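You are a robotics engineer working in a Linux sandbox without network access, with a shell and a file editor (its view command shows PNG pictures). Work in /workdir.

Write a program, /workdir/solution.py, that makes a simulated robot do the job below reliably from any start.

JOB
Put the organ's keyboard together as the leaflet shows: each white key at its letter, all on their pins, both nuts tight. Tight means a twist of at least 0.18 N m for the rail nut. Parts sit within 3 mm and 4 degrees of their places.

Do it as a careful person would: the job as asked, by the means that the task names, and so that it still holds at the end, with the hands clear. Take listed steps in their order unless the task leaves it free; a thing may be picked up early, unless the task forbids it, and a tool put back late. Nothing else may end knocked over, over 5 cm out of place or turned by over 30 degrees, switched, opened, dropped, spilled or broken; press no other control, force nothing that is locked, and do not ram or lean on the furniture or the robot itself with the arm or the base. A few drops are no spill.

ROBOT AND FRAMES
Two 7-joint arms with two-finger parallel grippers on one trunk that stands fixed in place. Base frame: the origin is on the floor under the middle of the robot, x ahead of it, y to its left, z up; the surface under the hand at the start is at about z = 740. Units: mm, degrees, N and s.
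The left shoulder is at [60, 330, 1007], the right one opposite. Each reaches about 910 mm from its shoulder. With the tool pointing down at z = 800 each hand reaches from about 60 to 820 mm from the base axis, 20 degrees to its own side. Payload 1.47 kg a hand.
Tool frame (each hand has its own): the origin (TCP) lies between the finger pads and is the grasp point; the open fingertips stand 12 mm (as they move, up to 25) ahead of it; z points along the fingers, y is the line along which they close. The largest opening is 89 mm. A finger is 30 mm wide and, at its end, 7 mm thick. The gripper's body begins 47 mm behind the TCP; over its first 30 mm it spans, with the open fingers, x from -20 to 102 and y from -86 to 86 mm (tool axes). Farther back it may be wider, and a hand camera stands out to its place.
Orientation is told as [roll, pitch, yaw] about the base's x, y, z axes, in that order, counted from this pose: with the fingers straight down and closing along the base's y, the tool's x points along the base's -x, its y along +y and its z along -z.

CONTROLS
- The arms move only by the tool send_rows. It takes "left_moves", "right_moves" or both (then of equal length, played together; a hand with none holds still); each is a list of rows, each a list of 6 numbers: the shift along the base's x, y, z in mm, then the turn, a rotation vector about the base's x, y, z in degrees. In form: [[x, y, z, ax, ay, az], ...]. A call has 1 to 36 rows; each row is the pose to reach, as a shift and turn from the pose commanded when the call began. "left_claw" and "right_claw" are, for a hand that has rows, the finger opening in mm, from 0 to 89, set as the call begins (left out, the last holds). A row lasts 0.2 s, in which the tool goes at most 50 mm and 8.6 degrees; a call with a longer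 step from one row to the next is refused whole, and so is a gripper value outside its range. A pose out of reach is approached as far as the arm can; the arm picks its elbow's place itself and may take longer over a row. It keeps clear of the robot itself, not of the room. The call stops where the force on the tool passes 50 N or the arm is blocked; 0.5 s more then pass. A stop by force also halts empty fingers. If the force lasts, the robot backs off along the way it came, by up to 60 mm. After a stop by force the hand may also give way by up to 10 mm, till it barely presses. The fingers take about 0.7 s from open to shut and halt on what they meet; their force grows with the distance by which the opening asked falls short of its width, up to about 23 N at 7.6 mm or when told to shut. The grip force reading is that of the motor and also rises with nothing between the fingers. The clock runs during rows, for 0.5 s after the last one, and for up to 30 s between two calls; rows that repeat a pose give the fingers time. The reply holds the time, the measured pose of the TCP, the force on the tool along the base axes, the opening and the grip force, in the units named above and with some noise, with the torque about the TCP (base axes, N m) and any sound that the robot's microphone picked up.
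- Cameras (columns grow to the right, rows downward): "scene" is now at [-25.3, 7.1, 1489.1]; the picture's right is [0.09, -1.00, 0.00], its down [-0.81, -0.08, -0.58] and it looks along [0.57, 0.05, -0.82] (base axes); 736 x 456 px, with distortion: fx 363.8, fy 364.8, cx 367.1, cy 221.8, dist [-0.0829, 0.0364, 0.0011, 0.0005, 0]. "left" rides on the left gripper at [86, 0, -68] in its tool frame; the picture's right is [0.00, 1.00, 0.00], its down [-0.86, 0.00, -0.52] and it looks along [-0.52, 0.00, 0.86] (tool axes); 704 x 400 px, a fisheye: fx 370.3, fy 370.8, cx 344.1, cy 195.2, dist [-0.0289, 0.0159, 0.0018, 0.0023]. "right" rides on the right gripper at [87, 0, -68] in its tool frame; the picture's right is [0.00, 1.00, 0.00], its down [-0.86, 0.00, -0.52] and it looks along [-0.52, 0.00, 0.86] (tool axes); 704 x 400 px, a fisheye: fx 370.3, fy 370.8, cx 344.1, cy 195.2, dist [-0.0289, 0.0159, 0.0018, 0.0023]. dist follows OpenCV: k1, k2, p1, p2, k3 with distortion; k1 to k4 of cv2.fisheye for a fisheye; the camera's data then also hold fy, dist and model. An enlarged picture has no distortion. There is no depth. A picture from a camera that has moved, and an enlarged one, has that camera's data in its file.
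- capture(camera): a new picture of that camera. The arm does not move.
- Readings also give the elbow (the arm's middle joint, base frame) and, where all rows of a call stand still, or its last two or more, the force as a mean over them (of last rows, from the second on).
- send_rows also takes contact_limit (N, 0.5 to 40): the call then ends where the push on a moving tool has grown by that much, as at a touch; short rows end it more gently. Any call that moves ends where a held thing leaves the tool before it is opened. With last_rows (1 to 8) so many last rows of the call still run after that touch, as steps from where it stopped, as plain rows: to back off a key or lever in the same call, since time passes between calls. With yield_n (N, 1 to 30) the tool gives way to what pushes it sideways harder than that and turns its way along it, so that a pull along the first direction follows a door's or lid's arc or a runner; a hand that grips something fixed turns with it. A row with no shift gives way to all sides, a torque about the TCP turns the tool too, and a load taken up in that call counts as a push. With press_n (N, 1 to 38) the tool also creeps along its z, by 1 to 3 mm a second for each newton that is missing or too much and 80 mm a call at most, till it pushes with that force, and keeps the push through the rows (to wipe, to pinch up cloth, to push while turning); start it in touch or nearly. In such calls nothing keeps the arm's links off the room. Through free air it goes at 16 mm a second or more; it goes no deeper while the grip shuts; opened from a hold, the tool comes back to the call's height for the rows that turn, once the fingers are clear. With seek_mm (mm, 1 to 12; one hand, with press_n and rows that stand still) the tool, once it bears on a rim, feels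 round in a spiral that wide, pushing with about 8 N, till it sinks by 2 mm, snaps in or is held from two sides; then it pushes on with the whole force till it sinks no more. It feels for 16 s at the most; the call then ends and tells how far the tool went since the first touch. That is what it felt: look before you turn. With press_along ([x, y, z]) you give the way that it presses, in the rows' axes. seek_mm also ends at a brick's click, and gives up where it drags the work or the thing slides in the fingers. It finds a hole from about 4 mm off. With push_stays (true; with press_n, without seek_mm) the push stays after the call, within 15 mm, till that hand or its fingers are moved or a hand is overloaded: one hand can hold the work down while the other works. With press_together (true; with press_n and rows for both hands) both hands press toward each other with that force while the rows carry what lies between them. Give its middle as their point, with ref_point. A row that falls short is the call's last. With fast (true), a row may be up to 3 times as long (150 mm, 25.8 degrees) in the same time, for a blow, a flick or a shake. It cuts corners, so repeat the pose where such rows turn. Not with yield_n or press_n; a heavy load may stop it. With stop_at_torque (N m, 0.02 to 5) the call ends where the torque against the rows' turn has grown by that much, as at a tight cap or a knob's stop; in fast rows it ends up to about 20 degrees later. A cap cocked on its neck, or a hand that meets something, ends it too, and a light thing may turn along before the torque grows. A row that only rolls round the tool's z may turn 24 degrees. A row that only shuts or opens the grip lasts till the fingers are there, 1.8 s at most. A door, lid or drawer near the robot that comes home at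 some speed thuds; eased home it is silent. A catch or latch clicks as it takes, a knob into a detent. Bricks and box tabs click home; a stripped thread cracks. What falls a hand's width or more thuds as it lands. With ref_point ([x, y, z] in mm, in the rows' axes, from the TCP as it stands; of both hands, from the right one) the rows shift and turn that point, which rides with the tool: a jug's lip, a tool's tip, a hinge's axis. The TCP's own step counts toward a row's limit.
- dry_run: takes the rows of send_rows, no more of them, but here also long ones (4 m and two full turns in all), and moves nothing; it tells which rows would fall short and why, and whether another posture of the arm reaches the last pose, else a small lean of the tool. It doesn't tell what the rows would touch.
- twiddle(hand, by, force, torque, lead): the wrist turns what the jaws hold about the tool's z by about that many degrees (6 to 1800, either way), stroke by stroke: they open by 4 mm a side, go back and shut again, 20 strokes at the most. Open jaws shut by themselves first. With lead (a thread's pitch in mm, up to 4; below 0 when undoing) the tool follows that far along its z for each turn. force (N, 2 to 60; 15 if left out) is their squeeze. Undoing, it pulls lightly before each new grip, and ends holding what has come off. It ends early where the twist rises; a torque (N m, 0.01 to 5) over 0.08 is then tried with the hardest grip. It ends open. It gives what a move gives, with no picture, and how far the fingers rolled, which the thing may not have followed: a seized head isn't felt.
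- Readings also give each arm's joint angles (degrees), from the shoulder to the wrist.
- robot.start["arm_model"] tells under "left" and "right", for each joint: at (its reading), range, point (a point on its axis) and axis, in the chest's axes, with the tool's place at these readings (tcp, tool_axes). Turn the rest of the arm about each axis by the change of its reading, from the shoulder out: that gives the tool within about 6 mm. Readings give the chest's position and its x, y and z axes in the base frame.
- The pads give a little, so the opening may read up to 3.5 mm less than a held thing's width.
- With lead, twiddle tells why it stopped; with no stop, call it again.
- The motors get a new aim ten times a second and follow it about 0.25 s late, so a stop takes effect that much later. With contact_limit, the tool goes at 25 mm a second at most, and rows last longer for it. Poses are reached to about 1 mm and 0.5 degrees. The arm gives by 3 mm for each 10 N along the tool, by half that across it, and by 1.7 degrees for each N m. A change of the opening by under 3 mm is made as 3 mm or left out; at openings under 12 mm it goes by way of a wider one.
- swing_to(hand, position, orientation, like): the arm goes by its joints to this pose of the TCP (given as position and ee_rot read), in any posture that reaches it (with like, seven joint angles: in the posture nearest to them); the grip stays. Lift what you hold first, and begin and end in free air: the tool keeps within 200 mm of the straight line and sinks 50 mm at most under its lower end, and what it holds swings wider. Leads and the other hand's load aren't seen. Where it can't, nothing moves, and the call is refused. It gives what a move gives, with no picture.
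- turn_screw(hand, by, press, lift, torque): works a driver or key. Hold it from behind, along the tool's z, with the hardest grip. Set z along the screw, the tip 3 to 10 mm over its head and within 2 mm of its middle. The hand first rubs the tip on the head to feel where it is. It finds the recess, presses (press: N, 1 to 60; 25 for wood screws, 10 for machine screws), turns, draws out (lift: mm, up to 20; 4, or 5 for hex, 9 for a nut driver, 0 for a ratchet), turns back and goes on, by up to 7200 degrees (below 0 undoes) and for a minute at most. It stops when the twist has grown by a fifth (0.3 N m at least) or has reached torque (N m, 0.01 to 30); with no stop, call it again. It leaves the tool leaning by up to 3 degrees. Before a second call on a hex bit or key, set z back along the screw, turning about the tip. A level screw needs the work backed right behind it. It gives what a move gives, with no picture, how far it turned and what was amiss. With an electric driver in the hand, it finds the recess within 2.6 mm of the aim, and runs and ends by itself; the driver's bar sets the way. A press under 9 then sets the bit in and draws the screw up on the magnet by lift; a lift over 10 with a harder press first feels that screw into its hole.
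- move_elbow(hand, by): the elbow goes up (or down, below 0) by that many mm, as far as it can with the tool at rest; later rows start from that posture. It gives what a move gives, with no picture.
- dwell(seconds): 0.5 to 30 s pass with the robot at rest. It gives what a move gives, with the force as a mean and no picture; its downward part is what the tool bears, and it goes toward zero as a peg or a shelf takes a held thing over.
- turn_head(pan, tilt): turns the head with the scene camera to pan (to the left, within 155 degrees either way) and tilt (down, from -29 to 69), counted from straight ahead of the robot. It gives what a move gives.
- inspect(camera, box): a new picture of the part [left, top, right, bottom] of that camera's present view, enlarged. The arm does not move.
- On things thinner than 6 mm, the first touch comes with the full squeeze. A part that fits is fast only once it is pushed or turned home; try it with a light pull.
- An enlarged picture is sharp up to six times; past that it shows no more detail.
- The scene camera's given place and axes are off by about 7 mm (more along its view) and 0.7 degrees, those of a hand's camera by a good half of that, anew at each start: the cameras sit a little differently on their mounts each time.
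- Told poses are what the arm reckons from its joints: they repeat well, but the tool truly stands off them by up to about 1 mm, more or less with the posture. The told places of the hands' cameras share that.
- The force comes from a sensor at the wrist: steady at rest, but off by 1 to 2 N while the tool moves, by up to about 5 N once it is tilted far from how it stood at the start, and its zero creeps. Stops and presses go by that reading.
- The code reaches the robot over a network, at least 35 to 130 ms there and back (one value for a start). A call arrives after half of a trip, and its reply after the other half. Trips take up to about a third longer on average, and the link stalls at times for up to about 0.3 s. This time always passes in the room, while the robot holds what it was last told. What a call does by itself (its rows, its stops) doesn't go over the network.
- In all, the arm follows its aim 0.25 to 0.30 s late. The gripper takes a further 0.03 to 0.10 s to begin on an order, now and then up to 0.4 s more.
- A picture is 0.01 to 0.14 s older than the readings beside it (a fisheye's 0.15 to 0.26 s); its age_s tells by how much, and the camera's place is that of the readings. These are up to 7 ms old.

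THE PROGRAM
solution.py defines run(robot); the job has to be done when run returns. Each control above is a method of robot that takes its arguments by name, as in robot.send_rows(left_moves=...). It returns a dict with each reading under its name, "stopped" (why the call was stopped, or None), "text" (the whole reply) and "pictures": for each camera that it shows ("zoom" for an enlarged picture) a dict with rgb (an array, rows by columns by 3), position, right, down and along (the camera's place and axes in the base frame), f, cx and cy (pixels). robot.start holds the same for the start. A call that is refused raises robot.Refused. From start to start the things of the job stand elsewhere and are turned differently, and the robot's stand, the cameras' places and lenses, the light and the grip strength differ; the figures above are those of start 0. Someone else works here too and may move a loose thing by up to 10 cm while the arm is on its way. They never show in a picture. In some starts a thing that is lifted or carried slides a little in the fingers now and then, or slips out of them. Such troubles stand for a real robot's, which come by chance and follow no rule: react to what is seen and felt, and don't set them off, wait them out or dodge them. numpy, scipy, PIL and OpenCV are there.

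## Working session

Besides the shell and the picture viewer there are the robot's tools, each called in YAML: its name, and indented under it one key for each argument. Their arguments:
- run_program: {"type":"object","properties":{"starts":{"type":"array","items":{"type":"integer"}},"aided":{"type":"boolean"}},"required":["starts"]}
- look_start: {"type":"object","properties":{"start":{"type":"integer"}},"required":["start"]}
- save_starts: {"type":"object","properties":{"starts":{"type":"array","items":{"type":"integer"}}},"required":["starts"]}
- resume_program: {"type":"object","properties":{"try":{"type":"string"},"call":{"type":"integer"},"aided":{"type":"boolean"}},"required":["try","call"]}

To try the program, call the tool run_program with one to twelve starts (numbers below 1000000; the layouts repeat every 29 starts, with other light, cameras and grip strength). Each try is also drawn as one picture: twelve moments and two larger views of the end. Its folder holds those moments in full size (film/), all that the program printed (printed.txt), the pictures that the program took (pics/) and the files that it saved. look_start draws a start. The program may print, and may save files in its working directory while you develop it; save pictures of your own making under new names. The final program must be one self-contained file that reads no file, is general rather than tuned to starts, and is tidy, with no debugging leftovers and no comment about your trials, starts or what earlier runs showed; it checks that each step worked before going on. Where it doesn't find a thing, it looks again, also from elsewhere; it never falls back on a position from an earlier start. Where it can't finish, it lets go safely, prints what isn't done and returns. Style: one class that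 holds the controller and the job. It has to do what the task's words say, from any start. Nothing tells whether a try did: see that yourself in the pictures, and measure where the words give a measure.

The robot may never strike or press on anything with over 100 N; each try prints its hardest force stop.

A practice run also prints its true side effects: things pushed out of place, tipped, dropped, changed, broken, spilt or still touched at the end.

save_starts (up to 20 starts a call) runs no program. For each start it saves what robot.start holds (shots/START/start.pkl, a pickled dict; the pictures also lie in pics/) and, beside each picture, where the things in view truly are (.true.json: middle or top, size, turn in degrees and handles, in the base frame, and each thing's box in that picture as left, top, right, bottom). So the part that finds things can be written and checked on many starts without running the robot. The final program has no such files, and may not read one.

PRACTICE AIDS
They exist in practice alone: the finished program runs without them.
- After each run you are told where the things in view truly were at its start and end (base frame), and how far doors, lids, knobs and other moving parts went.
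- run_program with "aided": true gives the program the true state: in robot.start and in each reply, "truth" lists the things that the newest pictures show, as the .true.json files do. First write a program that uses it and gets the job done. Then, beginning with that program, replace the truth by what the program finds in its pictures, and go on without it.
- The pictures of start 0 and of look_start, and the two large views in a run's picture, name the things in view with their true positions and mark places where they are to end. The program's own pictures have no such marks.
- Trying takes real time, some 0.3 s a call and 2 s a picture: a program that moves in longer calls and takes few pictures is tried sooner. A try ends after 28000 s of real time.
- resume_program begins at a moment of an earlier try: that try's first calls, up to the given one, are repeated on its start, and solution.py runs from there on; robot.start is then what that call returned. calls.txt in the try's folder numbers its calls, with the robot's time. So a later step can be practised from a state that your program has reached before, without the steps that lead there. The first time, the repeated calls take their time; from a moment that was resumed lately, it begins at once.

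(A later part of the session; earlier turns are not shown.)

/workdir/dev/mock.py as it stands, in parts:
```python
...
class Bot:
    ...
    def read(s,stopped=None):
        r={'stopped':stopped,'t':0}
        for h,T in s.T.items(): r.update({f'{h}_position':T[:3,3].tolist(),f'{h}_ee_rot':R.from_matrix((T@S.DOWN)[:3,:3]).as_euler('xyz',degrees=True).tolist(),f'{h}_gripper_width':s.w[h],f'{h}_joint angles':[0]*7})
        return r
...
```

run_program:
  starts: [16,17,3,4]

```text
start 16: the program ran to its end; ended at 1652 s after 799 calls; force stops 0; side effects: none; picture: runs/026_start16/film.png
truly, at the start (base frame, mm): white organ key middle [562.0, -132.0, 749.0], turned -97.0 degrees; black organ key middle [546.0, 546.0, 754.0], turned -75.0 degrees; white organ key middle [342.0, 426.0, 749.0], turned 5.0 degrees; black organ key middle [726.0, 376.0, 754.0], turned -100.0 degrees; white organ key middle [539.0, 347.0, 749.0], turned -96.0 degrees; white organ key middle [655.0, -369.0, 749.0], turned -94.0 degrees; black organ key middle [591.0, -77.0, 754.0], turned -93.0 degrees; white organ key middle [549.0, 688.0, 749.0], turned 157.0 degrees; black organ key middle [565.0, -191.0, 754.0], turned -95.0 degrees; white organ key middle [597.0, -253.0, 749.0], turned -86.0 degrees; black organ key middle [718.0, -87.0, 754.0], turned 165.0 degrees; white organ key middle [696.0, 452.0, 749.0], turned -79.0 degrees; wide organ key middle [533.0, -5.0, 749.0], turned -93.0 degrees; front strip middle [413.0, 153.0, 751.0], turned 67.0 degrees; hold-down rail middle [904.0, 454.0, 746.0], turned -69.0 degrees; rail nut middle [713.0, -187.0, 748.0], turned -75.0 degrees
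truly, at the end (base frame, mm): white organ key middle [666.0, 232.0, 771.0], turned -90.0 degrees; black organ key middle [691.0, 126.0, 776.0], turned -90.0 degrees; white organ key middle [666.0, 208.0, 771.0], turned -90.0 degrees; black organ key middle [691.0, 222.0, 776.0], turned -90.0 degrees; white organ key middle [666.0, 185.0, 771.0], turned -90.0 degrees; white organ key middle [665.0, 162.0, 771.0], turned -90.0 degrees; black organ key middle [691.0, 194.0, 776.0], turned -90.0 degrees; white organ key middle [666.0, 138.0, 771.0], turned -90.0 degrees; black organ key middle [691.0, 153.0, 776.0], turned -90.0 degrees; white organ key middle [666.0, 115.0, 771.0], turned -90.0 degrees; black organ key middle [691.0, 100.0, 776.0], turned -90.0 degrees; white organ key middle [666.0, 91.0, 771.0], turned -90.0 degrees; wide organ key middle [666.0, 67.0, 771.0], turned -90.0 degrees; front strip middle [572.0, 149.0, 763.0], turned 90.0 degrees; hold-down rail middle [724.0, 150.0, 788.0], turned -90.0 degrees; rail nut middle [724.0, 262.0, 802.0], turned -98.0 degrees

start 17: the program ran to its end; ended at 1691 s after 802 calls; force stops 0; side effects: none; picture: runs/026_start17/film.png
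truly, at the start (base frame, mm): white organ key middle [552.0, -275.0, 749.0], turned -92.0 degrees; black organ key middle [371.0, 270.0, 754.0], turned 36.0 degrees; white organ key middle [622.0, 362.0, 749.0], turned -88.0 degrees; black organ key middle [627.0, 186.0, 754.0], turned -73.0 degrees; white organ key middle [406.0, 113.0, 749.0], turned 30.0 degrees; white organ key middle [747.0, -497.0, 749.0], turned 14.0 degrees; black organ key middle [547.0, -218.0, 754.0], turned -78.0 degrees; white organ key middle [631.0, 534.0, 749.0], turned -65.0 degrees; black organ key middle [735.0, -316.0, 754.0], turned 94.0 degrees; white organ key middle [595.0, -374.0, 749.0], turned -92.0 degrees; black organ key middle [736.0, -236.0, 754.0], turned -34.0 degrees; white organ key middle [601.0, 276.0, 749.0], turned -92.0 degrees; wide organ key middle [591.0, -157.0, 749.0], turned -98.0 degrees; front strip middle [421.0, -110.0, 751.0], turned 114.0 degrees; hold-down rail middle [902.0, 326.0, 746.0], turned -44.0 degrees; rail nut middle [907.0, -298.0, 748.0], turned 146.0 degrees
truly, at the end (base frame, mm): white organ key middle [666.0, 82.0, 771.0], turned -90.0 degrees; black organ key middle [691.0, 44.0, 776.0], turned -90.0 degrees; white organ key middle [666.0, 58.0, 771.0], turned -90.0 degrees; black organ key middle [690.0, 72.0, 776.0], turned -90.0 degrees; white organ key middle [666.0, 35.0, 771.0], turned -90.0 degrees; white organ key middle [666.0, 11.0, 771.0], turned -90.0 degrees; black organ key middle [691.0, 3.0, 776.0], turned -90.0 degrees; white organ key middle [665.0, -12.0, 771.0], turned -90.0 degrees; black organ key middle [691.0, -50.0, 776.0], turned -90.0 degrees; white organ key middle [666.0, -35.0, 771.0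], turned -90.0 degrees; black organ key middle [691.0, -24.0, 776.0], turned -90.0 degrees; white organ key middle [666.0, -59.0, 771.0], turned -90.0 degrees; wide organ key middle [666.0, -82.0, 771.0], turned -90.0 degrees; front strip middle [571.0, 0.0, 763.0], turned 90.0 degrees; hold-down rail middle [725.0, 1.0, 788.0], turned -90.0 degrees; rail nut middle [724.0, -112.0, 802.0], turned 101.0 degrees

start 3: the program ran to its end; ended at 1527 s after 726 calls; force stops 0; side effects: none; picture: runs/026_start3/film.png
truly, at the start (base frame, mm): white organ key middle [592.0, -230.0, 749.0], turned -91.0 degrees; black organ key middle [662.0, 443.0, 754.0], turned -107.0 degrees; white organ key middle [531.0, 388.0, 749.0], turned -92.0 degrees; black organ key middle [707.0, 236.0, 754.0], turned -81.0 degrees; white organ key middle [483.0, 191.0, 749.0], turned -69.0 degrees; white organ key middle [534.0, -417.0, 749.0], turned -1.0 degrees; black organ key middle [656.0, -183.0, 754.0], turned -84.0 degrees; white organ key middle [553.0, 556.0, 749.0], turned 58.0 degrees; black organ key middle [506.0, -290.0, 754.0], turned 78.0 degrees; white organ key middle [696.0, -333.0, 749.0], turned -84.0 degrees; black organ key middle [771.0, -162.0, 754.0], turned 161.0 degrees; white organ key middle [551.0, 329.0, 749.0], turned -92.0 degrees; wide organ key middle [615.0, -136.0, 749.0], turned -90.0 degrees; front strip middle [412.0, 80.0, 751.0], turned -177.0 degrees; hold-down rail middle [801.0, 243.0, 746.0], turned -94.0 degrees; rail nut middle [871.0, -231.0, 748.0], turned 102.0 degrees
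truly, at the end (base frame, mm): white organ key middle [665.0, 132.0, 771.0], turned -90.0 degrees; black organ key middle [691.0, 95.0, 776.0], turned -90.0 degrees; white organ key middle [665.0, 108.0, 771.0], turned -90.0 degrees; black organ key middle [690.0, 123.0, 776.0], turned -90.0 degrees; white organ key middle [666.0, 85.0, 771.0], turned -90.0 degrees; white organ key middle [665.0, 62.0, 771.0], turned -90.0 degrees; black organ key middle [690.0, 53.0, 776.0], turned -90.0 degrees; white organ key middle [666.0, 38.0, 771.0], turned -90.0 degrees; black organ key middle [690.0, 26.0, 776.0], turned -90.0 degrees; white organ key middle [666.0, 14.0, 771.0], turned -90.0 degrees; black organ key middle [690.0, 0.0, 776.0], turned -90.0 degrees; white organ key middle [666.0, -9.0, 771.0], turned -90.0 degrees; wide organ key middle [666.0, -33.0, 771.0], turned -90.0 degrees; front strip middle [571.0, 49.0, 763.0], turned -90.0 degrees; hold-down rail middle [725.0, 50.0, 788.0], turned -90.0 degrees; rail nut middle [724.0, -62.0, 802.0], turned -170.0 degrees

start 4: the program ran to its end; ended at 1653 s after 810 calls; force stops 0; side effects: none; picture: runs/026_start4/film.png
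truly, at the start (base frame, mm): white organ key middle [595.0, -332.0, 749.0], turned -91.0 degrees; black organ key middle [575.0, 393.0, 754.0], turned 10.0 degrees; white organ key middle [546.0, 295.0, 749.0], turned -83.0 degrees; black organ key middle [706.0, 199.0, 754.0], turned -108.0 degrees; white organ key middle [586.0, 136.0, 749.0], turned -94.0 degrees; white organ key middle [595.0, -545.0, 749.0], turned 103.0 degrees; black organ key middle [637.0, -263.0, 754.0], turned -60.0 degrees; white organ key middle [769.0, 432.0, 749.0], turned -20.0 degrees; black organ key middle [585.0, -377.0, 754.0], turned -80.0 degrees; white organ key middle [626.0, -452.0, 749.0], turned -86.0 degrees; black organ key middle [788.0, -301.0, 754.0], turned 150.0 degrees; white organ key middle [544.0, 233.0, 749.0], turned 84.0 degrees; wide organ key middle [444.0, -152.0, 749.0], turned 121.0 degrees; front strip middle [454.0, 69.0, 751.0], turned -94.0 degrees; hold-down rail middle [797.0, 141.0, 746.0], turned -87.0 degrees; rail nut middle [870.0, -305.0, 748.0], turned -48.0 degrees
truly, at the end (base frame, mm): white organ key middle [666.0, 32.0, 771.0], turned -90.0 degrees; black organ key middle [690.0, -74.0, 776.0], turned -90.0 degrees; white organ key middle [666.0, 8.0, 771.0], turned -90.0 degrees; black organ key middle [690.0, 22.0, 776.0], turned -90.0 degrees; white organ key middle [666.0, -15.0, 771.0], turned -90.0 degrees; white organ key middle [666.0, -38.0, 771.0], turned -90.0 degrees; black organ key middle [690.0, -47.0, 776.0], turned -90.0 degrees; white organ key middle [665.0, -62.0, 771.0], turned -90.0 degrees; black organ key middle [690.0, -5.0, 776.0], turned -90.0 degrees; white organ key middle [665.0, -86.0, 771.0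], turned -90.0 degrees; black organ key middle [690.0, -100.0, 776.0], turned -90.0 degrees; white organ key middle [666.0, -109.0, 771.0], turned -90.0 degrees; wide organ key middle [666.0, -133.0, 771.0], turned -90.0 degrees; front strip middle [571.0, -50.0, 763.0], turned -90.0 degrees; hold-down rail middle [724.0, -51.0, 788.0], turned 90.0 degrees; rail nut middle [724.0, -162.0, 802.0], turned -81.0 degrees
```

```bash
cd /workdir && python3 dev/brief.py 026
```

```text
===== 026_start16
   [42] C left side 0 hold -80 pitch 0 open 22 twist -35 direct True dw -0.2 
key D: the D part slipped out of the fingers
[75] SCAN [342. 425.] found D[352, 426, 749]0.89
   [272] black left side 0 hold -60 pitch 0 open 21 twist 9 direct True dw -0.6 
black key 1: the black part slipped out of the fingers
[283] SCAN [492. 510.] found black[480, 569, 745]up[-0. -1. -0.]0.78
   [337] black left side 0 hold -98 pitch 0 open 21 twist -43 direct True dw -0.6 
black key 3: the black part has slid too far in the fingers
[349] PUT black[460, 120, 754]0.00
   [380] black left side 1 hold -60 pitch 0 open 38 twist -157 direct False dw 0.3 
[391] HANDED to right side 0 hold 2
[399] PUT black[460, -121, 754]0.00
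   [438] black right side 0 hold -60 pitch 0 open 21 twist -55 direct False dw -0.6 
[444] PUT black[459, -120, 754]0.00
black key 5: the black part slipped out of the fingers
[467] SCAN [ 460. -121.] found black[460, -120, 754]0.63
   [498] strip left side 0 hold 0 pitch 0 open 19 twist 86 direct True dw 0.0 
hold-down rail: the left hand did not arrive: it fell short
hold-down rail: the rail part slipped out of the fingers
[543] SCAN [381. 161.] found rail[424, 191, 746]0.91
   [551] rail left side 0 hold 0 pitch 0 open 27 twist 58 direct True dw 0.5 
left nut: the nut part does not lie in the fingers as it should
[585] PUT [ 460.8 -121.   750.7]
[593] SCAN [ 461. -121.] found nut[461, -119, 748]0.83
END 799 real=2240
touch -0.8 0.5 resist 112 1 120 4 pecks []
===== 026_start17
   [116] F right side 0 hold -80 pitch 0 open 21 twist -118 direct True dw -0.3 
key F: the F part slipped out of the fingers
[127] SCAN [ 678. -498.] found F[715, -506, 749]0.88
   [158] G left side 0 hold -80 pitch 0 open 21 twist -4 direct True dw -0.3 
key A: the fingers closed to 0.0 mm, not on the A part
[195] SCAN [ 595. -374.] found A[549, -287, 749]0.88
   [292] black left side 0 hold -60 pitch 0 open 21 twist -31 direct True dw -0.5 
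black key 1: the black part slipped out of the fingers
[303] SCAN [564. 173.] found black[572, 185, 754]0.70
   [310] black left side 0 hold -60 pitch 0 open 21 twist -39 direct True dw -0.5 
black key 2: the black part does not lie in the fingers as it should
[337] PUT [459.3 120.3 753.4]
[345] SCAN [459. 120.] found black[460, 122, 754]0.73
black key 2: the black part does not lie in the fingers as it should
[357] PUT [460.4 120.2 753.6]
[365] SCAN [460. 120.] found black[461, 120, 754]0.74
   [398] black right side 0 hold -72 pitch 0 open 21 twist 1 direct True dw -0.1 
black key 4: the black part does not lie as it was seen
[423] SCAN [ 737. -236.] found black[737, -236, 754]0.68
   [504] rail left side 0 hold 105 pitch -25 open 27 twist -120 direct False dw 0.3 
[513] PUT rail[461, 120, 746]0.00
   [548] nut right side 0 hold 0 pitch 25 open 34 twist -7 direct True dw -0.1 
left nut: the nut part slipped out of the fingers
[559] SCAN [ 849. -402.] found nut[864, -452, 748]0.75
   [566] nut right side 0 hold 0 pitch 25 open 34 twist -2 direct True dw -0.1 
right nut: the nut part does not lie in the fingers as it should
[674] PUT [ 459.7 -119.2  750.5]
[683] SCAN [ 460. -119.] found nut[460, -119, 748]0.76
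END 802 real=2389
touch 0.1 1.2 resist 111 1 3 4 pecks [('[227] B left', 2), ('[692] nut right', 2)]
===== 026_start3
   [376] black right side 0 hold -8 pitch 0 open 21 twist -60 direct False dw 0.4 
[383] PUT black[460, -120, 754]0.00
   [415] strip left side 0 hold 0 pitch 0 open 19 twist -38 direct True dw 0.1 
[436] drag: DRAG rail[801, 243, 745]0.81
hold-down rail: no hand could get round the rail part
[445] SCAN [801. 243.] found rail[794, 198, 746]0.83
   [452] rail left side 0 hold 0 pitch 35 open 43 twist 84 direct False dw 0.3 
[460] PUT rail[460, 120, 746]0.00
   [467] rail left side 0 hold 105 pitch 0 open 27 twist 105 direct True dw 0.3 
left nut: the nut part does not lie in the fingers as it should
[499] PUT [ 459.8 -120.4  749.8]
[507] SCAN [ 460. -120.] found nut[460, -119, 748]0.78
   [615] nut right side 0 hold 0 pitch 35 open 34 twist -30 direct False dw 0.1 
[622] PUT nut[460, -120, 748]0.00
END 726 real=2059
touch -0.3 0.8 resist 113 2 3 5 pecks [('[153] G left', 2)]
===== 026_start4
   [306] black right side 0 hold -60 pitch 0 open 21 twist -24 direct True dw -0.4 
black key 3: the black part does not lie in the fingers as it should
[321] PUT [ 460.1 -119.2  753.7]
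[329] SCAN [ 460. -119.] found black[460, -118, 754]0.70
   [432] black right side 0 hold -8 pitch 0 open 21 twist -61 direct False dw 0.2 
[438] PUT black[460, -120, 754]0.00
   [507] rail left side 0 hold 0 pitch 25 open 43 twist 68 direct False dw 0.4 
[514] PUT rail[460, 120, 746]0.00
   [549] nut right side 0 hold 0 pitch 16 open 34 twist 37 direct True dw -0.1 
right nut: the nut part slipped out of the fingers
[661] SCAN [ 871. -305.] found nut[879, -321, 752]up[ 1. -0. -0.]0.58
[664] drag: DRAG nut[879, -321, 752]up[ 1. -0. -0.]0.58
right nut: no hand could get round the nut part
[673] SCAN [ 879. -321.] found nut[870, -314, 751]up[ 0.7 -0.   0.7]0.83
[676] drag: DRAG nut[870, -314, 751]up[ 0.7 -0.   0.7]0.83
right nut: no hand could get round the nut part
[685] SCAN [ 870. -314.] found nut[879, -293, 748]0.72
   [692] nut right side 0 hold 0 pitch -35 open 34 twist 134 direct False dw -0.1 
[700] PUT nut[460, -120, 748]0.00
END 810 real=2314
touch -0.3 0.6 resist 113 24 4 6 pecks [('[337] black right', 5), ('[473] strip left', 2)]
```

```bash
cd /workdir && for r in 17 4 16 3; do echo == $r; grep -B6 -E "does not lie|slid too far|fell short" runs/026_start$r/log.txt | grep -E "fit|does not|slid|fell|measure_held|pick_up" | cut -c1-170; done; sed -n '/^\[337 .*pick_up/,/height_at/p' runs/026_start4/log.txt | cut -c1-150
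```

```text
== 17
   fit 0327 black:0.52
black key 2: the black part does not lie in the fingers as it should
   fit 0332 black:0.38 black:0.39 black:0.48
   fit 0347 black:0.57
black key 2: the black part does not lie in the fingers as it should
black key 4: the black part does not lie as it was seen
   fit 0662 nut:0.70
right nut: the nut part does not lie in the fingers as it should
== 4
[308 t=574 real=825] measure_held: [ 0.   0.1  0.1 -0.1 -0.1 -0. ]
   fit 0308 black:0.59 black:0.59 black:0.57 bed:0.68
black key 3: the black part does not lie in the fingers as it should
== 16
   fit 0337 black:0.57 black:0.61 black:0.55
[339 t=648 real=927] measure_held: [ 0.6 -0.2 -1.1  0.2  3.5 -0.1]
   fit 0339 black:0.59 black:0.62 black:0.59
[341 t=650 real=930] measure_held: [-0.4 -0.1  1.9  0.1 -3.1 -0. ]
   fit 0341 black:0.58 black:0.58 black:0.58
[343 t=652 real=935] measure_held: [-0.8  0.1 -0.6 -0.3 -2.3  0.1]
black key 3: the black part has slid too far in the fingers
   fit 0523 rail:0.86
hold-down rail: the left hand did not arrive: it fell short
   fit 0574 nut:0.81
left nut: the nut part does not lie in the fingers as it should
== 3
   fit 0488 nut:0.80
left nut: the nut part does not lie in the fingers as it should
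[337 t=646 real=947] pick_up: black right side 0 hold -60 pitch 0 open 21 twist 29 direct True dw -0.4 [47, 8, -19, 133, 4, 39, 25]
   fit 0337 black:0.58 black:0.58 black:0.65
    move_elbow 338 right [47, 8, -19, 133, 4, 39, 25] -> [47, 8, -19, 133, 4, 39, 25]
[340 t=651 real=955] measure_held: [-1.  -0.3  1.7 -0.  -0.6 -0.3]
[340 t=651 real=955] bed_in: [-0.   0.2  0.3  0.1 -0.1 -0.1]
   fit 0340 black:0.68 bed:0.69
[342 t=654 real=958] settle: [0.2 0.1 0.6 0.2 0.3 0.8]
[344 t=656 real=962] feel: left 20.2 F [-0.4, -0.1, -0.1] stop False
[346 t=659 real=965] feel: left 19.4 F [-0.7, -0.3, -0.2] stop False
[347 t=659 real=967] measure_held: [-0.1  0.2 -1.  -0.3 -1.5  0.1]
   fit 0347 black:0.53 black:0.52 black:0.52
[350 t=662 real=972] measure_held: [ 0.8 -0.  -0.4  0.   2.4 -0. ]
   fit 0350 black:0.64 black:0.65 black:0.64
[352 t=664 real=976] measure_held: [ 0.1  0.   0.3  0.  -0.2  0. ]
[352 t=664 real=976] bed_in: [ 0.1 -0.2 -0.1  0.1 -0.1 -0.1]
   fit 0352 black:0.67 bed:0.70
[353 t=666 real=978] settle: [ 0.3  0.4 -1.   0.3 -0.3 -1. ]
[355 t=669 real=982] feel: left 20.8 F [-0.6, -0.1, 0.1] stop False
[357 t=671 real=984] feel: left 20.4 F [0.0, -0.1, 0.1] stop False
[358 t=671 real=986] measure_held: [ 0.7  0.3 -2.  -0.3  1.2  0.1]
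   fit 0358 black:0.54 black:0.54 black:0.53
[361 t=674 real=991] measure_held: [-0.5 -0.2  0.6 -0.  -0.2 -0.2]
[361 t=674 real=992] bed_in: [ 0.2 -0.2  0.1 -0.  -0.2 -0.1]
   fit 0361 black:0.68 bed:0.69
[365 t=679 real=997] settle: [ 0.4  0.1 -0.5  0.4  0.  -0.4]
[367 t=682 real=1000] feel: left 22.2 F [-0.7, -0.1, 0.2] stop False
[369 t=684 real=1003] feel: left 21.9 F [-0.6, 0.5, 0.1] stop False
[370 t=684 real=1005] measure_held: [ 0.6  0.2 -0.7 -0.1  0.4  0.1]
   fit 0370 black:0.52 black:0.52 black:0.58
[373 t=688 real=1010] measure_held: [-0.6 -0.2  0.8 -0.  -0.4 -0.1]
[373 t=688 real=1010] bed_in: [-0.2  0.2  0.   0.1 -0.1 -0.1]
   fit 0373 black:0.70 bed:0.70
[374 t=689 real=1012] settle: [ 0.2  0.1 -0.9  0.2  0.2 -0.7]
[376 t=692 real=1015] feel: left 22.4 F [-0.7, -0.2, -0.1] stop False
[378 t=694 real=1018] feel: left 22.2 F [-0.5, -0.2, -0.2] stop False
[379 t=694 real=1020] measure_held: [ 0.5  0.3 -0.7 -0.1  0.5  0.1]
   fit 0379 black:0.48 black:0.48 black:0.51
[382 t=698 real=1027] measure_held: [ 0.  -0.1  0.2 -0.2 -0.2 -0.1]
[382 t=698 real=1027] bed_in: [ 0.   0.1  0.2  0.  -0.2 -0.1]
   fit 0382 black:0.59 black:0.59 black:0.58 bed:0.70
[384 t=701 real=1031] settle: [ 0.2 -0.3 -0.2  0.2 -0.1  0.2]
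[385 t=704 real=1035] feel: left 0.8 F [0.2, -0.1, 0.0] stop False
[386 t=704 real=1037] measure_held: [ 0.1  0.  -0.2  0.   0.  -0.1]
   fit 0386 black:0.59 black:0.44 black:0.47
[388 t=708 real=1040] let_go: [-1.2 -0.2 -0.1 -1.2 -0.2 -0. ]
[390 t=712 real=1045] feel: left 6.6 F [-0.1, -0.1, 0.7] stop True
[391 t=713 real=1046] height_at: 0.6
```

```bash
cd /workdir && cat src/c_vision.py; cat dev/replay.py dev/mont.py dev/viz.py
```

```text
# ---------------------------------------------------------------- fitting models to pictures

def make_view(picture, hands=()):
    """An undistorted picture, its camera, and the grippers that may be in it as (shape, pose)."""
    return Record(rgb=np.asarray(picture['rgb'], np.float32), f=picture['f'], hands=hands,
                  centre=np.array([picture['cx'], picture['cy']]),
                  pose=from_axes(picture['position'], picture['right'], picture['down'], picture['along']))


def stitch(views, f):
    """One picture from several that were taken from one place; later ones lie on top."""
    whole = views[0]
    size = np.ceil(np.array(whole.rgb.shape[1::-1]) * f / whole.f).astype(int)
    result = Record(rgb=np.zeros((size[1], size[0], 3), np.float32), f=f, hands=whole.hands,
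                    centre=whole.centre * f / whole.f, pose=whole.pose)
    for view in views:
        warp = np.c_[np.eye(2) * f / view.f, result.centre - view.centre * f / view.f]
        inside = np.pad(np.ones(np.subtract(view.rgb.shape[:2], 6), np.uint8), 3)
        covered = cv2.warpAffine(inside, warp, size, flags=cv2.INTER_NEAREST) > 0
        result.rgb[covered] = cv2.warpAffine(view.rgb, warp, size, flags=cv2.INTER_CUBIC)[covered]
    result.rgb.clip(0, 255, out=result.rgb)
    return result


def to_pixels(view, in_camera):
    return view.f * in_camera[..., :2] / np.maximum(in_camera[..., 2:], 1) + view.centre


def project(view, points):
    return to_pixels(view, carry(inverse(view.pose), points))


def on_level(view, pixels, z):
    rays = np.c_[(np.asarray(pixels, float) - view.centre) / view.f, np.ones(len(pixels))] @ view.pose[:3, :3].T
    return view.pose[:3, 3] + rays * (z - view.pose[2, 3]) / np.minimum(rays[:, 2:], -1e-3)


def sample(image, pixels):
    pixels = pixels.astype(np.float32)
    return cv2.remap(image, pixels[..., 0], pixels[..., 1], cv2.INTER_LINEAR, borderMode=cv2.BORDER_REPLICATE)


def in_picture(view, pixels, border=0):
    return ((pixels >= border) & (pixels < np.subtract(view.rgb.shape[1::-1], border + 1))).all(-1)


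def hidden(view, points, things):
    """Which points lie behind the solids of the things, given as (shape, pose)."""
    covered = np.zeros(len(points), bool)
    for shape, pose in things:
        back = inverse(pose)
        local, eye = carry(back, points), carry(back, view.pose[:3, 3])
        for planes in shape.planes:
            depth = local @ planes[:, :3].T + planes[:, 3] + 0.15
            slope = (eye - local) @ planes[:, :3].T
            cut = -depth / np.where(abs(slope) < 1e-9, 1e-9, slope)
            enter, leave = np.where(slope < 0, cut, 0).max(1), np.where(slope >= 0, cut, 1).min(1)
            covered |= np.maximum(enter, 0) < np.minimum(leave, 1)
    return covered


def visible_edges(view, shape, pose, blockers):
    points = carry(pose, shape.points)
    seen = in_picture(view, project(view, points), 4) & (carry(inverse(view.pose), points)[:, 2] > 20)
    seen[seen] = ~hidden(view, points[seen], [(shape, pose), *view.hands, *blockers])
    return shape.points[seen], shape.directions[seen]


def edge_normals(view, to_camera, points, directions):
    pixels = to_pixels(view, carry(to_camera, points))
    tangents = unit(to_pixels(view, carry(to_camera, points + 0.1 * directions)) - pixels + 1e-12)
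    return pixels, tangents, tangents[:, ::-1] * (1, -1)


def edge_maps(rgb, blur):
    """How edge-like each pixel is, for eight directions of the edge's normal."""
    smooth = cv2.GaussianBlur(rgb, (0, 0), 1)
    light = smooth.mean(2) + 25
    dx, dy = (cv2.Sobel(smooth, -1, *order, scale=1 / 8) for order in ((1, 0), (0, 1)))
    xx, xy, yy = (dx * dx).sum(2), (dx * dy).sum(2), (dy * dy).sum(2)
    strength = np.sqrt(xx + yy) / light
    strength = strength ** 2 / (strength ** 2 + 0.07 ** 2)
    angle = np.arctan2(2 * xy, xx - yy) / 2
    return np.array([cv2.GaussianBlur(strength * np.cos(angle - k * np.pi / 8) ** 12, (0, 0), blur)
                     for k in range(8)], np.float32)


def search(views, shape, pose, blockers, offsets):
    """The pose whose edges match best among all combinations of six lists of offsets."""
    shifts = np.array(list(itertools.product(*offsets[:3])), float)
    turns = np.array(list(itertools.product(*offsets[3:])), float)
    stride = max([np.diff(values[:2])[0] for values in offsets[:3] if len(values) > 1] + [1])
    scores = np.zeros((len(turns), len(shifts)))
    for view in views:
        points, directions = visible_edges(view, shape, pose, blockers)
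        if len(points) < 8:
            continue
        every = slice(None, None, max(1, len(points) // 130))
        points, directions = points[every], directions[every]
        to_camera = inverse(view.pose) @ pose
        normals = edge_normals(view, to_camera, points, directions)[2]
        bins = np.rint(np.arctan2(normals[:, 1], normals[:, 0]) * 8 / np.pi).astype(int) % 8
        moved = (shifts @ to_camera[:3, :3].T).astype(np.float32)[:, None]
        turned = [carry(nudged(to_camera, np.r_[0, 0, 0, turn], shape.middle), points) for turn in turns]
        pixels = np.array([to_pixels(view, moved + each) for each in turned], np.float32)
        pixels = np.rint(pixels).clip(0, np.subtract(view.rgb.shape[1::-1], 1)).astype(np.int32)
        (left, top), (right, bottom) = pixels.min((0, 1, 2)), pixels.max((0, 1, 2))
        scale = view.f / np.linalg.norm(carry(to_camera, points.mean(0)))
        maps = edge_maps(view.rgb[top:bottom + 1, left:right + 1], max(1.0, 0.5 * stride * scale))
        scores += maps[bins, pixels[..., 1] - top, pixels[..., 0] - left].mean(2)
    if not scores.any():
        return pose
    turn, shift = np.unravel_index(scores.argmax(), scores.shape)
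    return nudged(pose, np.r_[shifts[shift], turns[turn]], shape.middle)


def nearest_edges(view, pixels, tangents, normals, reach):
    """Sub-pixel distance along each normal to a picture edge, and that edge's weight."""
    steps = np.arange(-reach - 2, reach + 2.1, 0.5)
    across = pixels[:, None] + steps[:, None] * normals[:, None]
    profile = np.mean([sample(view.rgb, across + k * tangents[:, None]) for k in range(-2, 3)], axis=0)
    slope = 2 * np.linalg.norm(ndimage.gaussian_filter1d(profile, 1.4, axis=1, order=1), axis=2)
    contrast = slope / (ndimage.gaussian_filter1d(profile.mean(2), 3, axis=1) + 30)
    peaks = (slope >= np.roll(slope, 1, 1)) & (slope > np.roll(slope, -1, 1)) & (abs(steps) <= reach)
    merit = np.where(peaks & (contrast > 0.025), np.sqrt(contrast) * np.exp(-(steps / reach) ** 2), 0)
    row, best = np.arange(len(pixels)), merit.argmax(1).clip(1, len(steps) - 2)
    before, peak, after = (slope[row, best + k] for k in (-1, 0, 1))
    distance = steps[best] + 0.25 * ((before - after) / np.minimum(before - 2 * peak + after, -1e-6)).clip(-1, 1)
    return distance, np.minimum(contrast[row, best] / 0.1, 1) * (merit.max(1) > 0)


def edge_errors(view, shape, pose, points, directions, reach):
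    """For model edge points: the distance to the picture's edge, its weight, and how the pose changes it."""
    to_camera = inverse(view.pose) @ pose
    pixels, tangents, normals = edge_normals(view, to_camera, points, directions)
    local = carry(to_camera, points)
    pull = np.c_[normals, -(normals * local[:, :2]).sum(1) / local[:, 2]] * view.f / local[:, 2:]
    pull = pull @ to_camera[:3, :3]
    jacobian = np.c_[pull, np.radians(np.cross(points - shape.middle, pull))]
    return *nearest_edges(view, pixels, tangents, normals, reach), jacobian


def fit(views, shape, pose, blockers, leeway, reaches=(6, 4, 3, 2, 2), expected=None):
    """Refines a pose on the pictures' edges. Leeway is its likely error from the expected pose.

    Returns the pose, the share of the visible model edges that the pictures bear out,
    and how many edge points were visible.
    """
    expected = pose if expected is None else expected
    stiffness = np.diag(1 / np.square(leeway))
    for index, reach in enumerate((*reaches, 2)):
        if index in (0, len(reaches) - 1):
            edges = [(view, *visible_edges(view, shape, pose, blockers)) for view in views]
        errors = [edge_errors(view, shape, pose, points, directions, reach)
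                  for view, points, directions in edges if len(points) >= 8]
        if not errors:
            return Record(pose=pose, support=0.0, seen=0)
        distance, weight, jacobian = (np.concatenate(column) for column in zip(*errors))
        if index == len(reaches):
            return Record(pose=pose, support=np.mean(weight * np.exp(-(distance / 0.9) ** 2)), seen=len(weight))
        weight = weight / (1 + (distance / (0.25 * reach)) ** 2) / 1.5
        drift = inverse(pose) @ expected
        drift = np.r_[carry(drift, shape.middle) - shape.middle, turn_of(drift)]
        change = np.linalg.solve(stiffness + jacobian.T @ (jacobian * weight[:, None]),
                                 stiffness @ drift + jacobian.T @ (weight * distance))
        pose = nudged(pose, change, shape.middle)
from viz import *
def _job(state):
    job=S.KeyboardAssembler.__new__(S.KeyboardAssembler); job.__dict__.update(state); return job
def load(run,kind,call):
    d=pickle.load(open(f'/workdir/runs/{run}/{kind}_{call:04d}.pkl','rb'))
    views=[S.Record(rgb=cv2.imdecode(v['jpg'],1).astype(np.float32),f=v['f'],centre=v['centre'],pose=v['pose'],hands=[(S.gripper(round(w)),p) for w,p in v['hands']]) for v in d['views']]
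    return _job(d['state']),views,d.get('hand') or d.get('args')
def state(run,call): return _job(pickle.load(open(f'/workdir/runs/{run}/state_{call:04d}.pkl','rb')))
import sys, cv2, numpy as np
def mont(files, cols, out, scale=1.0, crop=None):
    ims=[]
    for f in files:
        im=cv2.imread(f) if isinstance(f,str) else f
        if crop: im=im[crop[1]:crop[3],crop[0]:crop[2]]
        if scale!=1: im=cv2.resize(im,None,fx=scale,fy=scale,interpolation=cv2.INTER_AREA if scale<1 else cv2.INTER_CUBIC)
        ims.append(im)
    h=max(i.shape[0] for i in ims); w=max(i.shape[1] for i in ims)
    rows=(len(ims)+cols-1)//cols
    M=np.zeros((rows*h,cols*w,3),np.uint8)
    for k,i in enumerate(ims):
        if i.ndim==2: i=cv2.cvtColor(i,cv2.COLOR_GRAY2BGR)
        M[k//cols*h:k//cols*h+i.shape[0],k%cols*w:k%cols*w+i.shape[1]]=i
    cv2.imwrite(out,M)
if __name__=='__main__':
    mont(sys.argv[4:],int(sys.argv[2]),sys.argv[1],float(sys.argv[3]))
import sys,pickle,glob,time; sys.path[:0]=['/workdir','/workdir/dev']
import numpy as np, cv2
from mont import mont
np.set_printoptions(precision=2,suppress=True,linewidth=200)
def source(*parts):
    import types
    m=types.ModuleType('S'); exec(compile(''.join(open(f).read() for f in sorted(glob.glob('/workdir/src/*.py'))),'/workdir/tmp/all.py','exec'),m.__dict__)
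    open('/workdir/tmp/all.py','w').write(''.join(open(f).read() for f in sorted(glob.glob('/workdir/src/*.py'))))
    return m
S=source()
def bgr(view,gamma=.75): return np.ascontiguousarray((255*(np.clip(view.rgb,0,255)/255)**gamma).astype(np.uint8)[...,::-1])
def draw(im,view,shape,pose,blockers=(),col=(0,255,0),k=1,r=1):
    P,_=S.visible_edges(view,shape,pose,list(blockers))
    for u in S.project(view,S.carry(pose,P)): cv2.circle(im,tuple(np.rint((u+.5)*k-.5).astype(int).tolist()),r,col,-1) if r else im.__setitem__((int(u[1]*k+.5),int(u[0]*k+.5)),col)
def survey(run):
    import cam
    d=pickle.load(open(f'/workdir/runs/{run}/survey.pkl','rb')); w=d['wide']
    f=w['f']*.93; U,V=np.meshgrid(np.arange(736),np.arange(454))
    uv=cam.proj_c(w,np.stack([(U-367.5)/f,(V-226.5)/f,np.ones_like(U)],-1)).astype(np.float32)
    whole=dict(w,rgb=cv2.remap(w['rgb'],uv[...,0],uv[...,1],cv2.INTER_CUBIC),f=f,cx=367.5,cy=226.5)
    return S.stitch([S.make_view(p) for p in [whole]+d['tiles']],1100),d['truth']
RUNS=['012_start1','012_start16']+[f'013_start{s}' for s in (2,8,9,13,17,18)]
```

```bash
cd /workdir && sed -n '/--- black key 2/,/--- black key 3/p' runs/026_start17/log.txt | cut -c1-150 | head -32; grep -A2 "left nut: the nut part does" runs/026_start16/log.txt runs/026_start3/log.txt | cut -c1-150;  grep -A2 "right nut: the nut part does" runs/026_start17/log.txt; ls runs/026_start16/fit_057* runs/026_start16/fit_058* runs/026_start3/fit_049* runs/026_start17/fit_066* runs/026_start4/fit_031*
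```

```text
--- black key 2 (call 325)
   fit 0327 black:0.52
black key 2: the black part does not lie in the fingers as it should
--- black key 2 (call 332)
   fit 0332 black:0.38 black:0.39 black:0.48
[335 t=679 real=1045] feel: left 0.8 F [0.1, 0.1, 0.4] stop False
[337 t=682 real=1047] put_down: PUT [459.3 120.3 753.4]
[345 t=688 real=1076] scan: SCAN [459. 120.] found black[460, 122, 754]0.73 missing []
   fit 0347 black:0.57
black key 2: the black part does not lie in the fingers as it should
--- black key 2 (call 352)
   fit 0352 black:0.42 black:0.44 black:0.35
[355 t=724 real=1114] feel: left 0.8 F [0.3, 0.0, 1.4] stop False
[357 t=726 real=1117] put_down: PUT [460.4 120.2 753.6]
[365 t=733 real=1145] scan: SCAN [460. 120.] found black[461, 120, 754]0.74 missing []
   fit 0367 black:0.64
[372 t=761 real=1175] measure_held: [-0.5  0.6  1.8  0.3  1.9  0.2]
[372 t=761 real=1175] pick_up: black left side 0 hold -60 pitch 0 open 21 twist -29 direct True dw -0.5 [29, 8, 0, 133, 0, 39, 28]
   fit 0372 black:0.52 black:0.55 black:0.56
[374 t=765 real=1183] measure_held: [-0.  -0.1 -0.1  0.  -2.3  0.2]
   fit 0374 black:0.64 black:0.64 black:0.64
[376 t=767 real=1187] measure_held: [ 0.1  0.  -0.1 -0.2  0.   0. ]
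[376 t=767 real=1188] bed_in: [-0.3 -0.9 -0.1  0.1 -0.2 -0.3]
   fit 0376 black:0.62 black:0.62 black:0.62 bed:0.63
[377 t=769 real=1190] settle: [-0.1  0.1 -0.2 -0.1  0.   0.1]
[378 t=773 real=1195] feel: left 0.7 F [-0.1, 0.1, 0.7] stop False
[379 t=773 real=1196] measure_held: [ 0.4 -0.  -1.9 -0.   0.9 -0.1]
   fit 0379 black:0.55 black:0.55 black:0.52
[381 t=776 real=1200] let_go: [-0.4 -0.4  2.2 -0.4  0.   0.2]
[383 t=781 real=1204] feel: left 7.1 F [-0.2, 0.3, 1.0] stop True
[384 t=782 real=1206] height_at: 1.1
[386 t=787 real=1211] feel: left 7.2 F [-0.3, 0.2, 1.2] stop True
runs/026_start16/log.txt:left nut: the nut part does not lie in the fingers as it should
runs/026_start16/log.txt---- left nut (call 579)
runs/026_start16/log.txt-   fit 0579 nut:0.42 nut:0.42 nut:0.41
--
runs/026_start3/log.txt:left nut: the nut part does not lie in the fingers as it should
runs/026_start3/log.txt---- left nut (call 493)
runs/026_start3/log.txt-   fit 0493 nut:0.38 nut:0.34 nut:0.37
right nut: the nut part does not lie in the fingers as it should
--- right nut (call 667)
   fit 0667 nut:0.27 nut:0.33 nut:0.35
runs/026_start16/fit_0574.jpg
runs/026_start16/fit_0579.jpg
runs/026_start17/fit_0662.jpg
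runs/026_start17/fit_0667.jpg
runs/026_start3/fit_0493.jpg
runs/026_start4/fit_0316.jpgls: cannot access 'runs/026_start16/fit_058*': No such file or directory
```

```bash
cd /workdir && python3 dev/mont.py tmp/a.jpg 2 1 runs/026_start16/fit_0579.jpg runs/026_start17/fit_0667.jpg runs/026_start17/fit_0352.jpg runs/026_start4/fit_0316.jpg runs/026_start4/fit_0347.jpg runs/026_start16/fit_0341.jpg && echo ok
```

```text
ok
```

View /workdir/tmp/a.jpg

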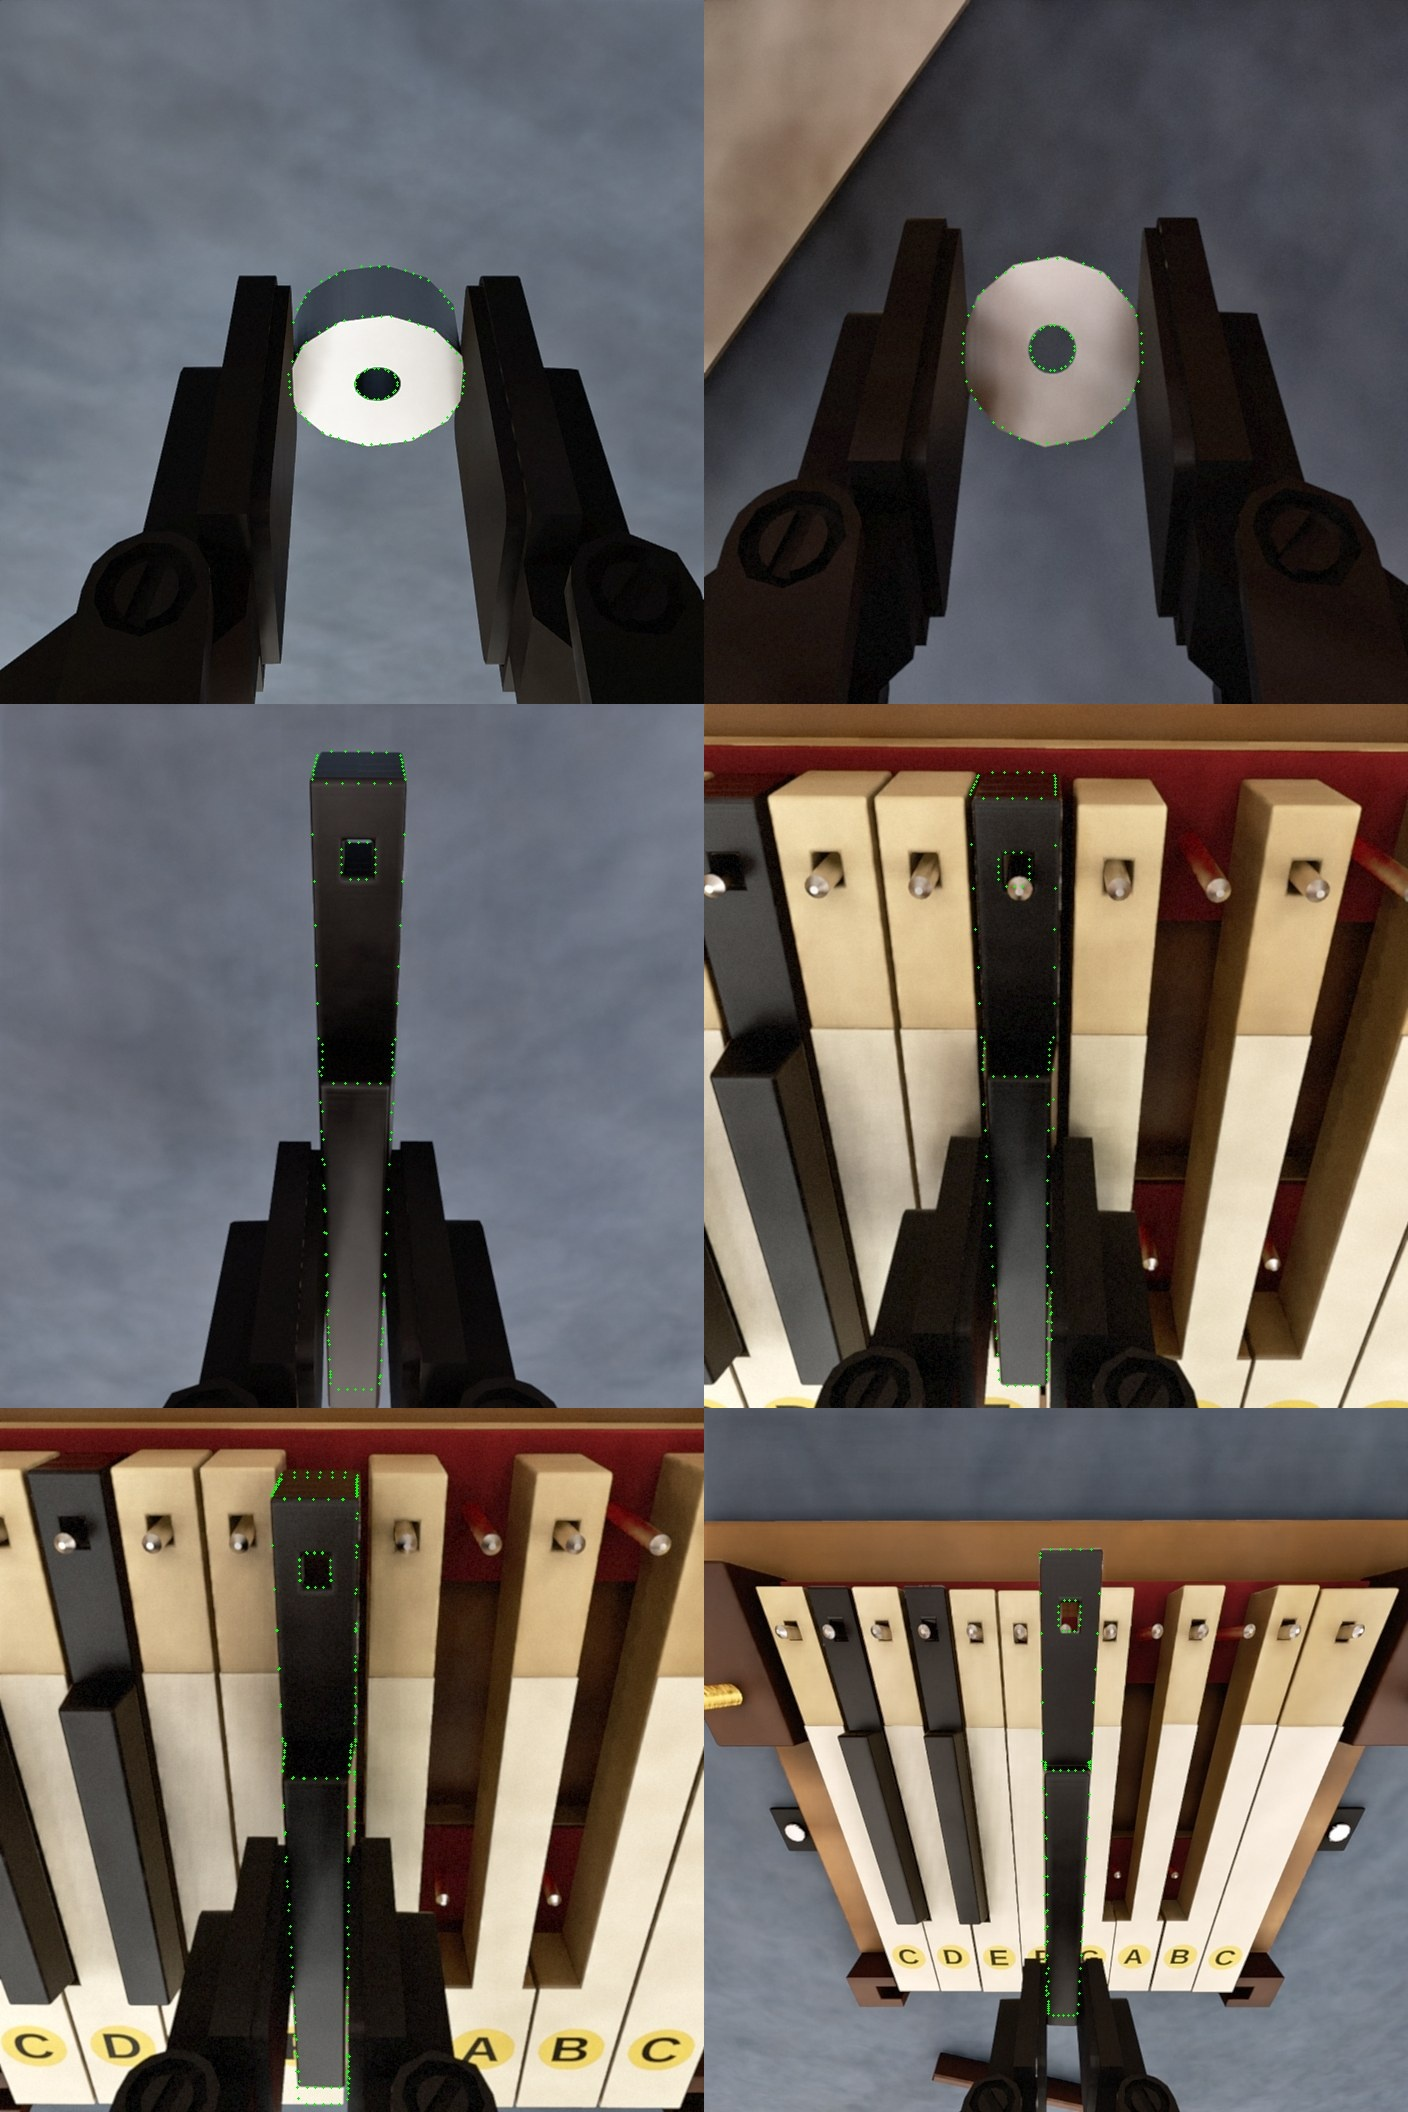

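```bash
cd /workdir && cat > dev/slides.py <<'EOF'
import re,glob,sys,numpy as np
np.set_printoptions(precision=2,suppress=True,linewidth=200)
rows={}
for f in [x for a in sys.argv[1:] for x in sorted(glob.glob(f'/workdir/runs/{a}*/log.txt'))]:
    L=open(f).read().split('\n'); name=None; k=0
    for i,l in enumerate(L):
        if 'measure_held:' in l:
            v=np.array(l[l.rindex('[')+1:-1].split(),float)
            if 'pick_up' in L[i+1]: name=L[i+1].split('pick_up: ')[1].split(' left')[0].split(' right')[0]; k=0
            kind='white' if name[0].isupper() or name=='wide C' else name
            stage='first' if k==0 else 'down' if 'feel' in L[i-1] or (kind=='strip' and 'settle' in L[i-1]) else 'hover'; k+=1
            rows.setdefault((kind,stage),[]).append(v)
            if kind!='black' and (abs(v[:3]).max()>2.5 or abs(v[3:]).max()>2): print(f[14:25],l[:6],name,stage,v)
for k,v in sorted(rows.items()): v=np.array(v); print(k,len(v),'median',np.median(v,0),'mad',1.48*np.median(abs(v-np.median(v,0)),0))
EOF
python3 dev/slides.py 025 026
```

```text
026_start4/ [483 t strip down [-0.9 -0.  -2.6 -0.1  2.3 -0. ]
026_start4/ [692 t nut first [-0.5  0.2  2.9 -0.1 -0.4  0.1]
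('black', 'down') 30 median [ 0.1   0.1  -0.7  -0.05  0.    0.  ] mad [0.37 0.15 1.26 0.22 0.89 0.15]
('black', 'first') 35 median [ 0.   0.2 -0.2  0.   0.   0.1] mad [0.59 0.44 0.89 0.3  0.44 0.15]
('black', 'hover') 44 median [ 0.    0.    0.25  0.   -0.2   0.  ] mad [0.15 0.15 0.59 0.15 0.59 0.15]
('nut', 'down') 11 median [ 0.1  0.1  0.1 -0.1 -0.2  0. ] mad [0.15 0.15 0.15 0.15 0.3  0.  ]
('nut', 'first') 14 median [-0.45  0.15  1.15  0.05 -0.15  0.  ] mad [0.44 0.07 0.74 0.07 0.3  0.  ]
('nut', 'hover') 13 median [ 0.   0.   0.   0.  -0.1  0. ] mad [0.15 0.15 0.15 0.   0.15 0.  ]
('rail', 'down') 5 median [-0.4  0.1  0.   0.   0.4  0. ] mad [1.33 0.   0.44 0.   1.33 0.  ]
('rail', 'first') 8 median [ 0.05 -0.2  -0.95  0.    0.3  -0.15] mad [0.44 0.3  1.48 0.07 0.52 0.3 ]
('rail', 'hover') 8 median [-0.05  0.    0.1   0.   -0.25  0.  ] mad [0.37 0.15 0.52 0.   0.22 0.07]
('strip', 'down') 6 median [-0.45  0.   -0.65  0.   -0.5   0.  ] mad [0.74 0.   0.81 0.07 1.04 0.  ]
('strip', 'first') 5 median [ 0.2  0.1  0.8  0.  -0.9  0.2] mad [0.59 0.   0.74 0.   0.3  0.15]
('strip', 'hover') 8 median [0.35 0.   0.15 0.   0.7  0.  ] mad [0.74 0.   0.89 0.07 0.52 0.  ]
('white', 'down') 42 median [0. 0. 0. 0. 0. 0.] mad [0.   0.15 0.15 0.   0.15 0.  ]
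('white', 'first') 42 median [-0.1  0.   0.1  0.  -0.2  0. ] mad [0.44 0.3  0.59 0.   0.15 0.15]
('white', 'hover') 46 median [ 0.   0.  -0.1  0.   0.   0. ] mad [0.15 0.   0.15 0.   0.15 0.  ]
```

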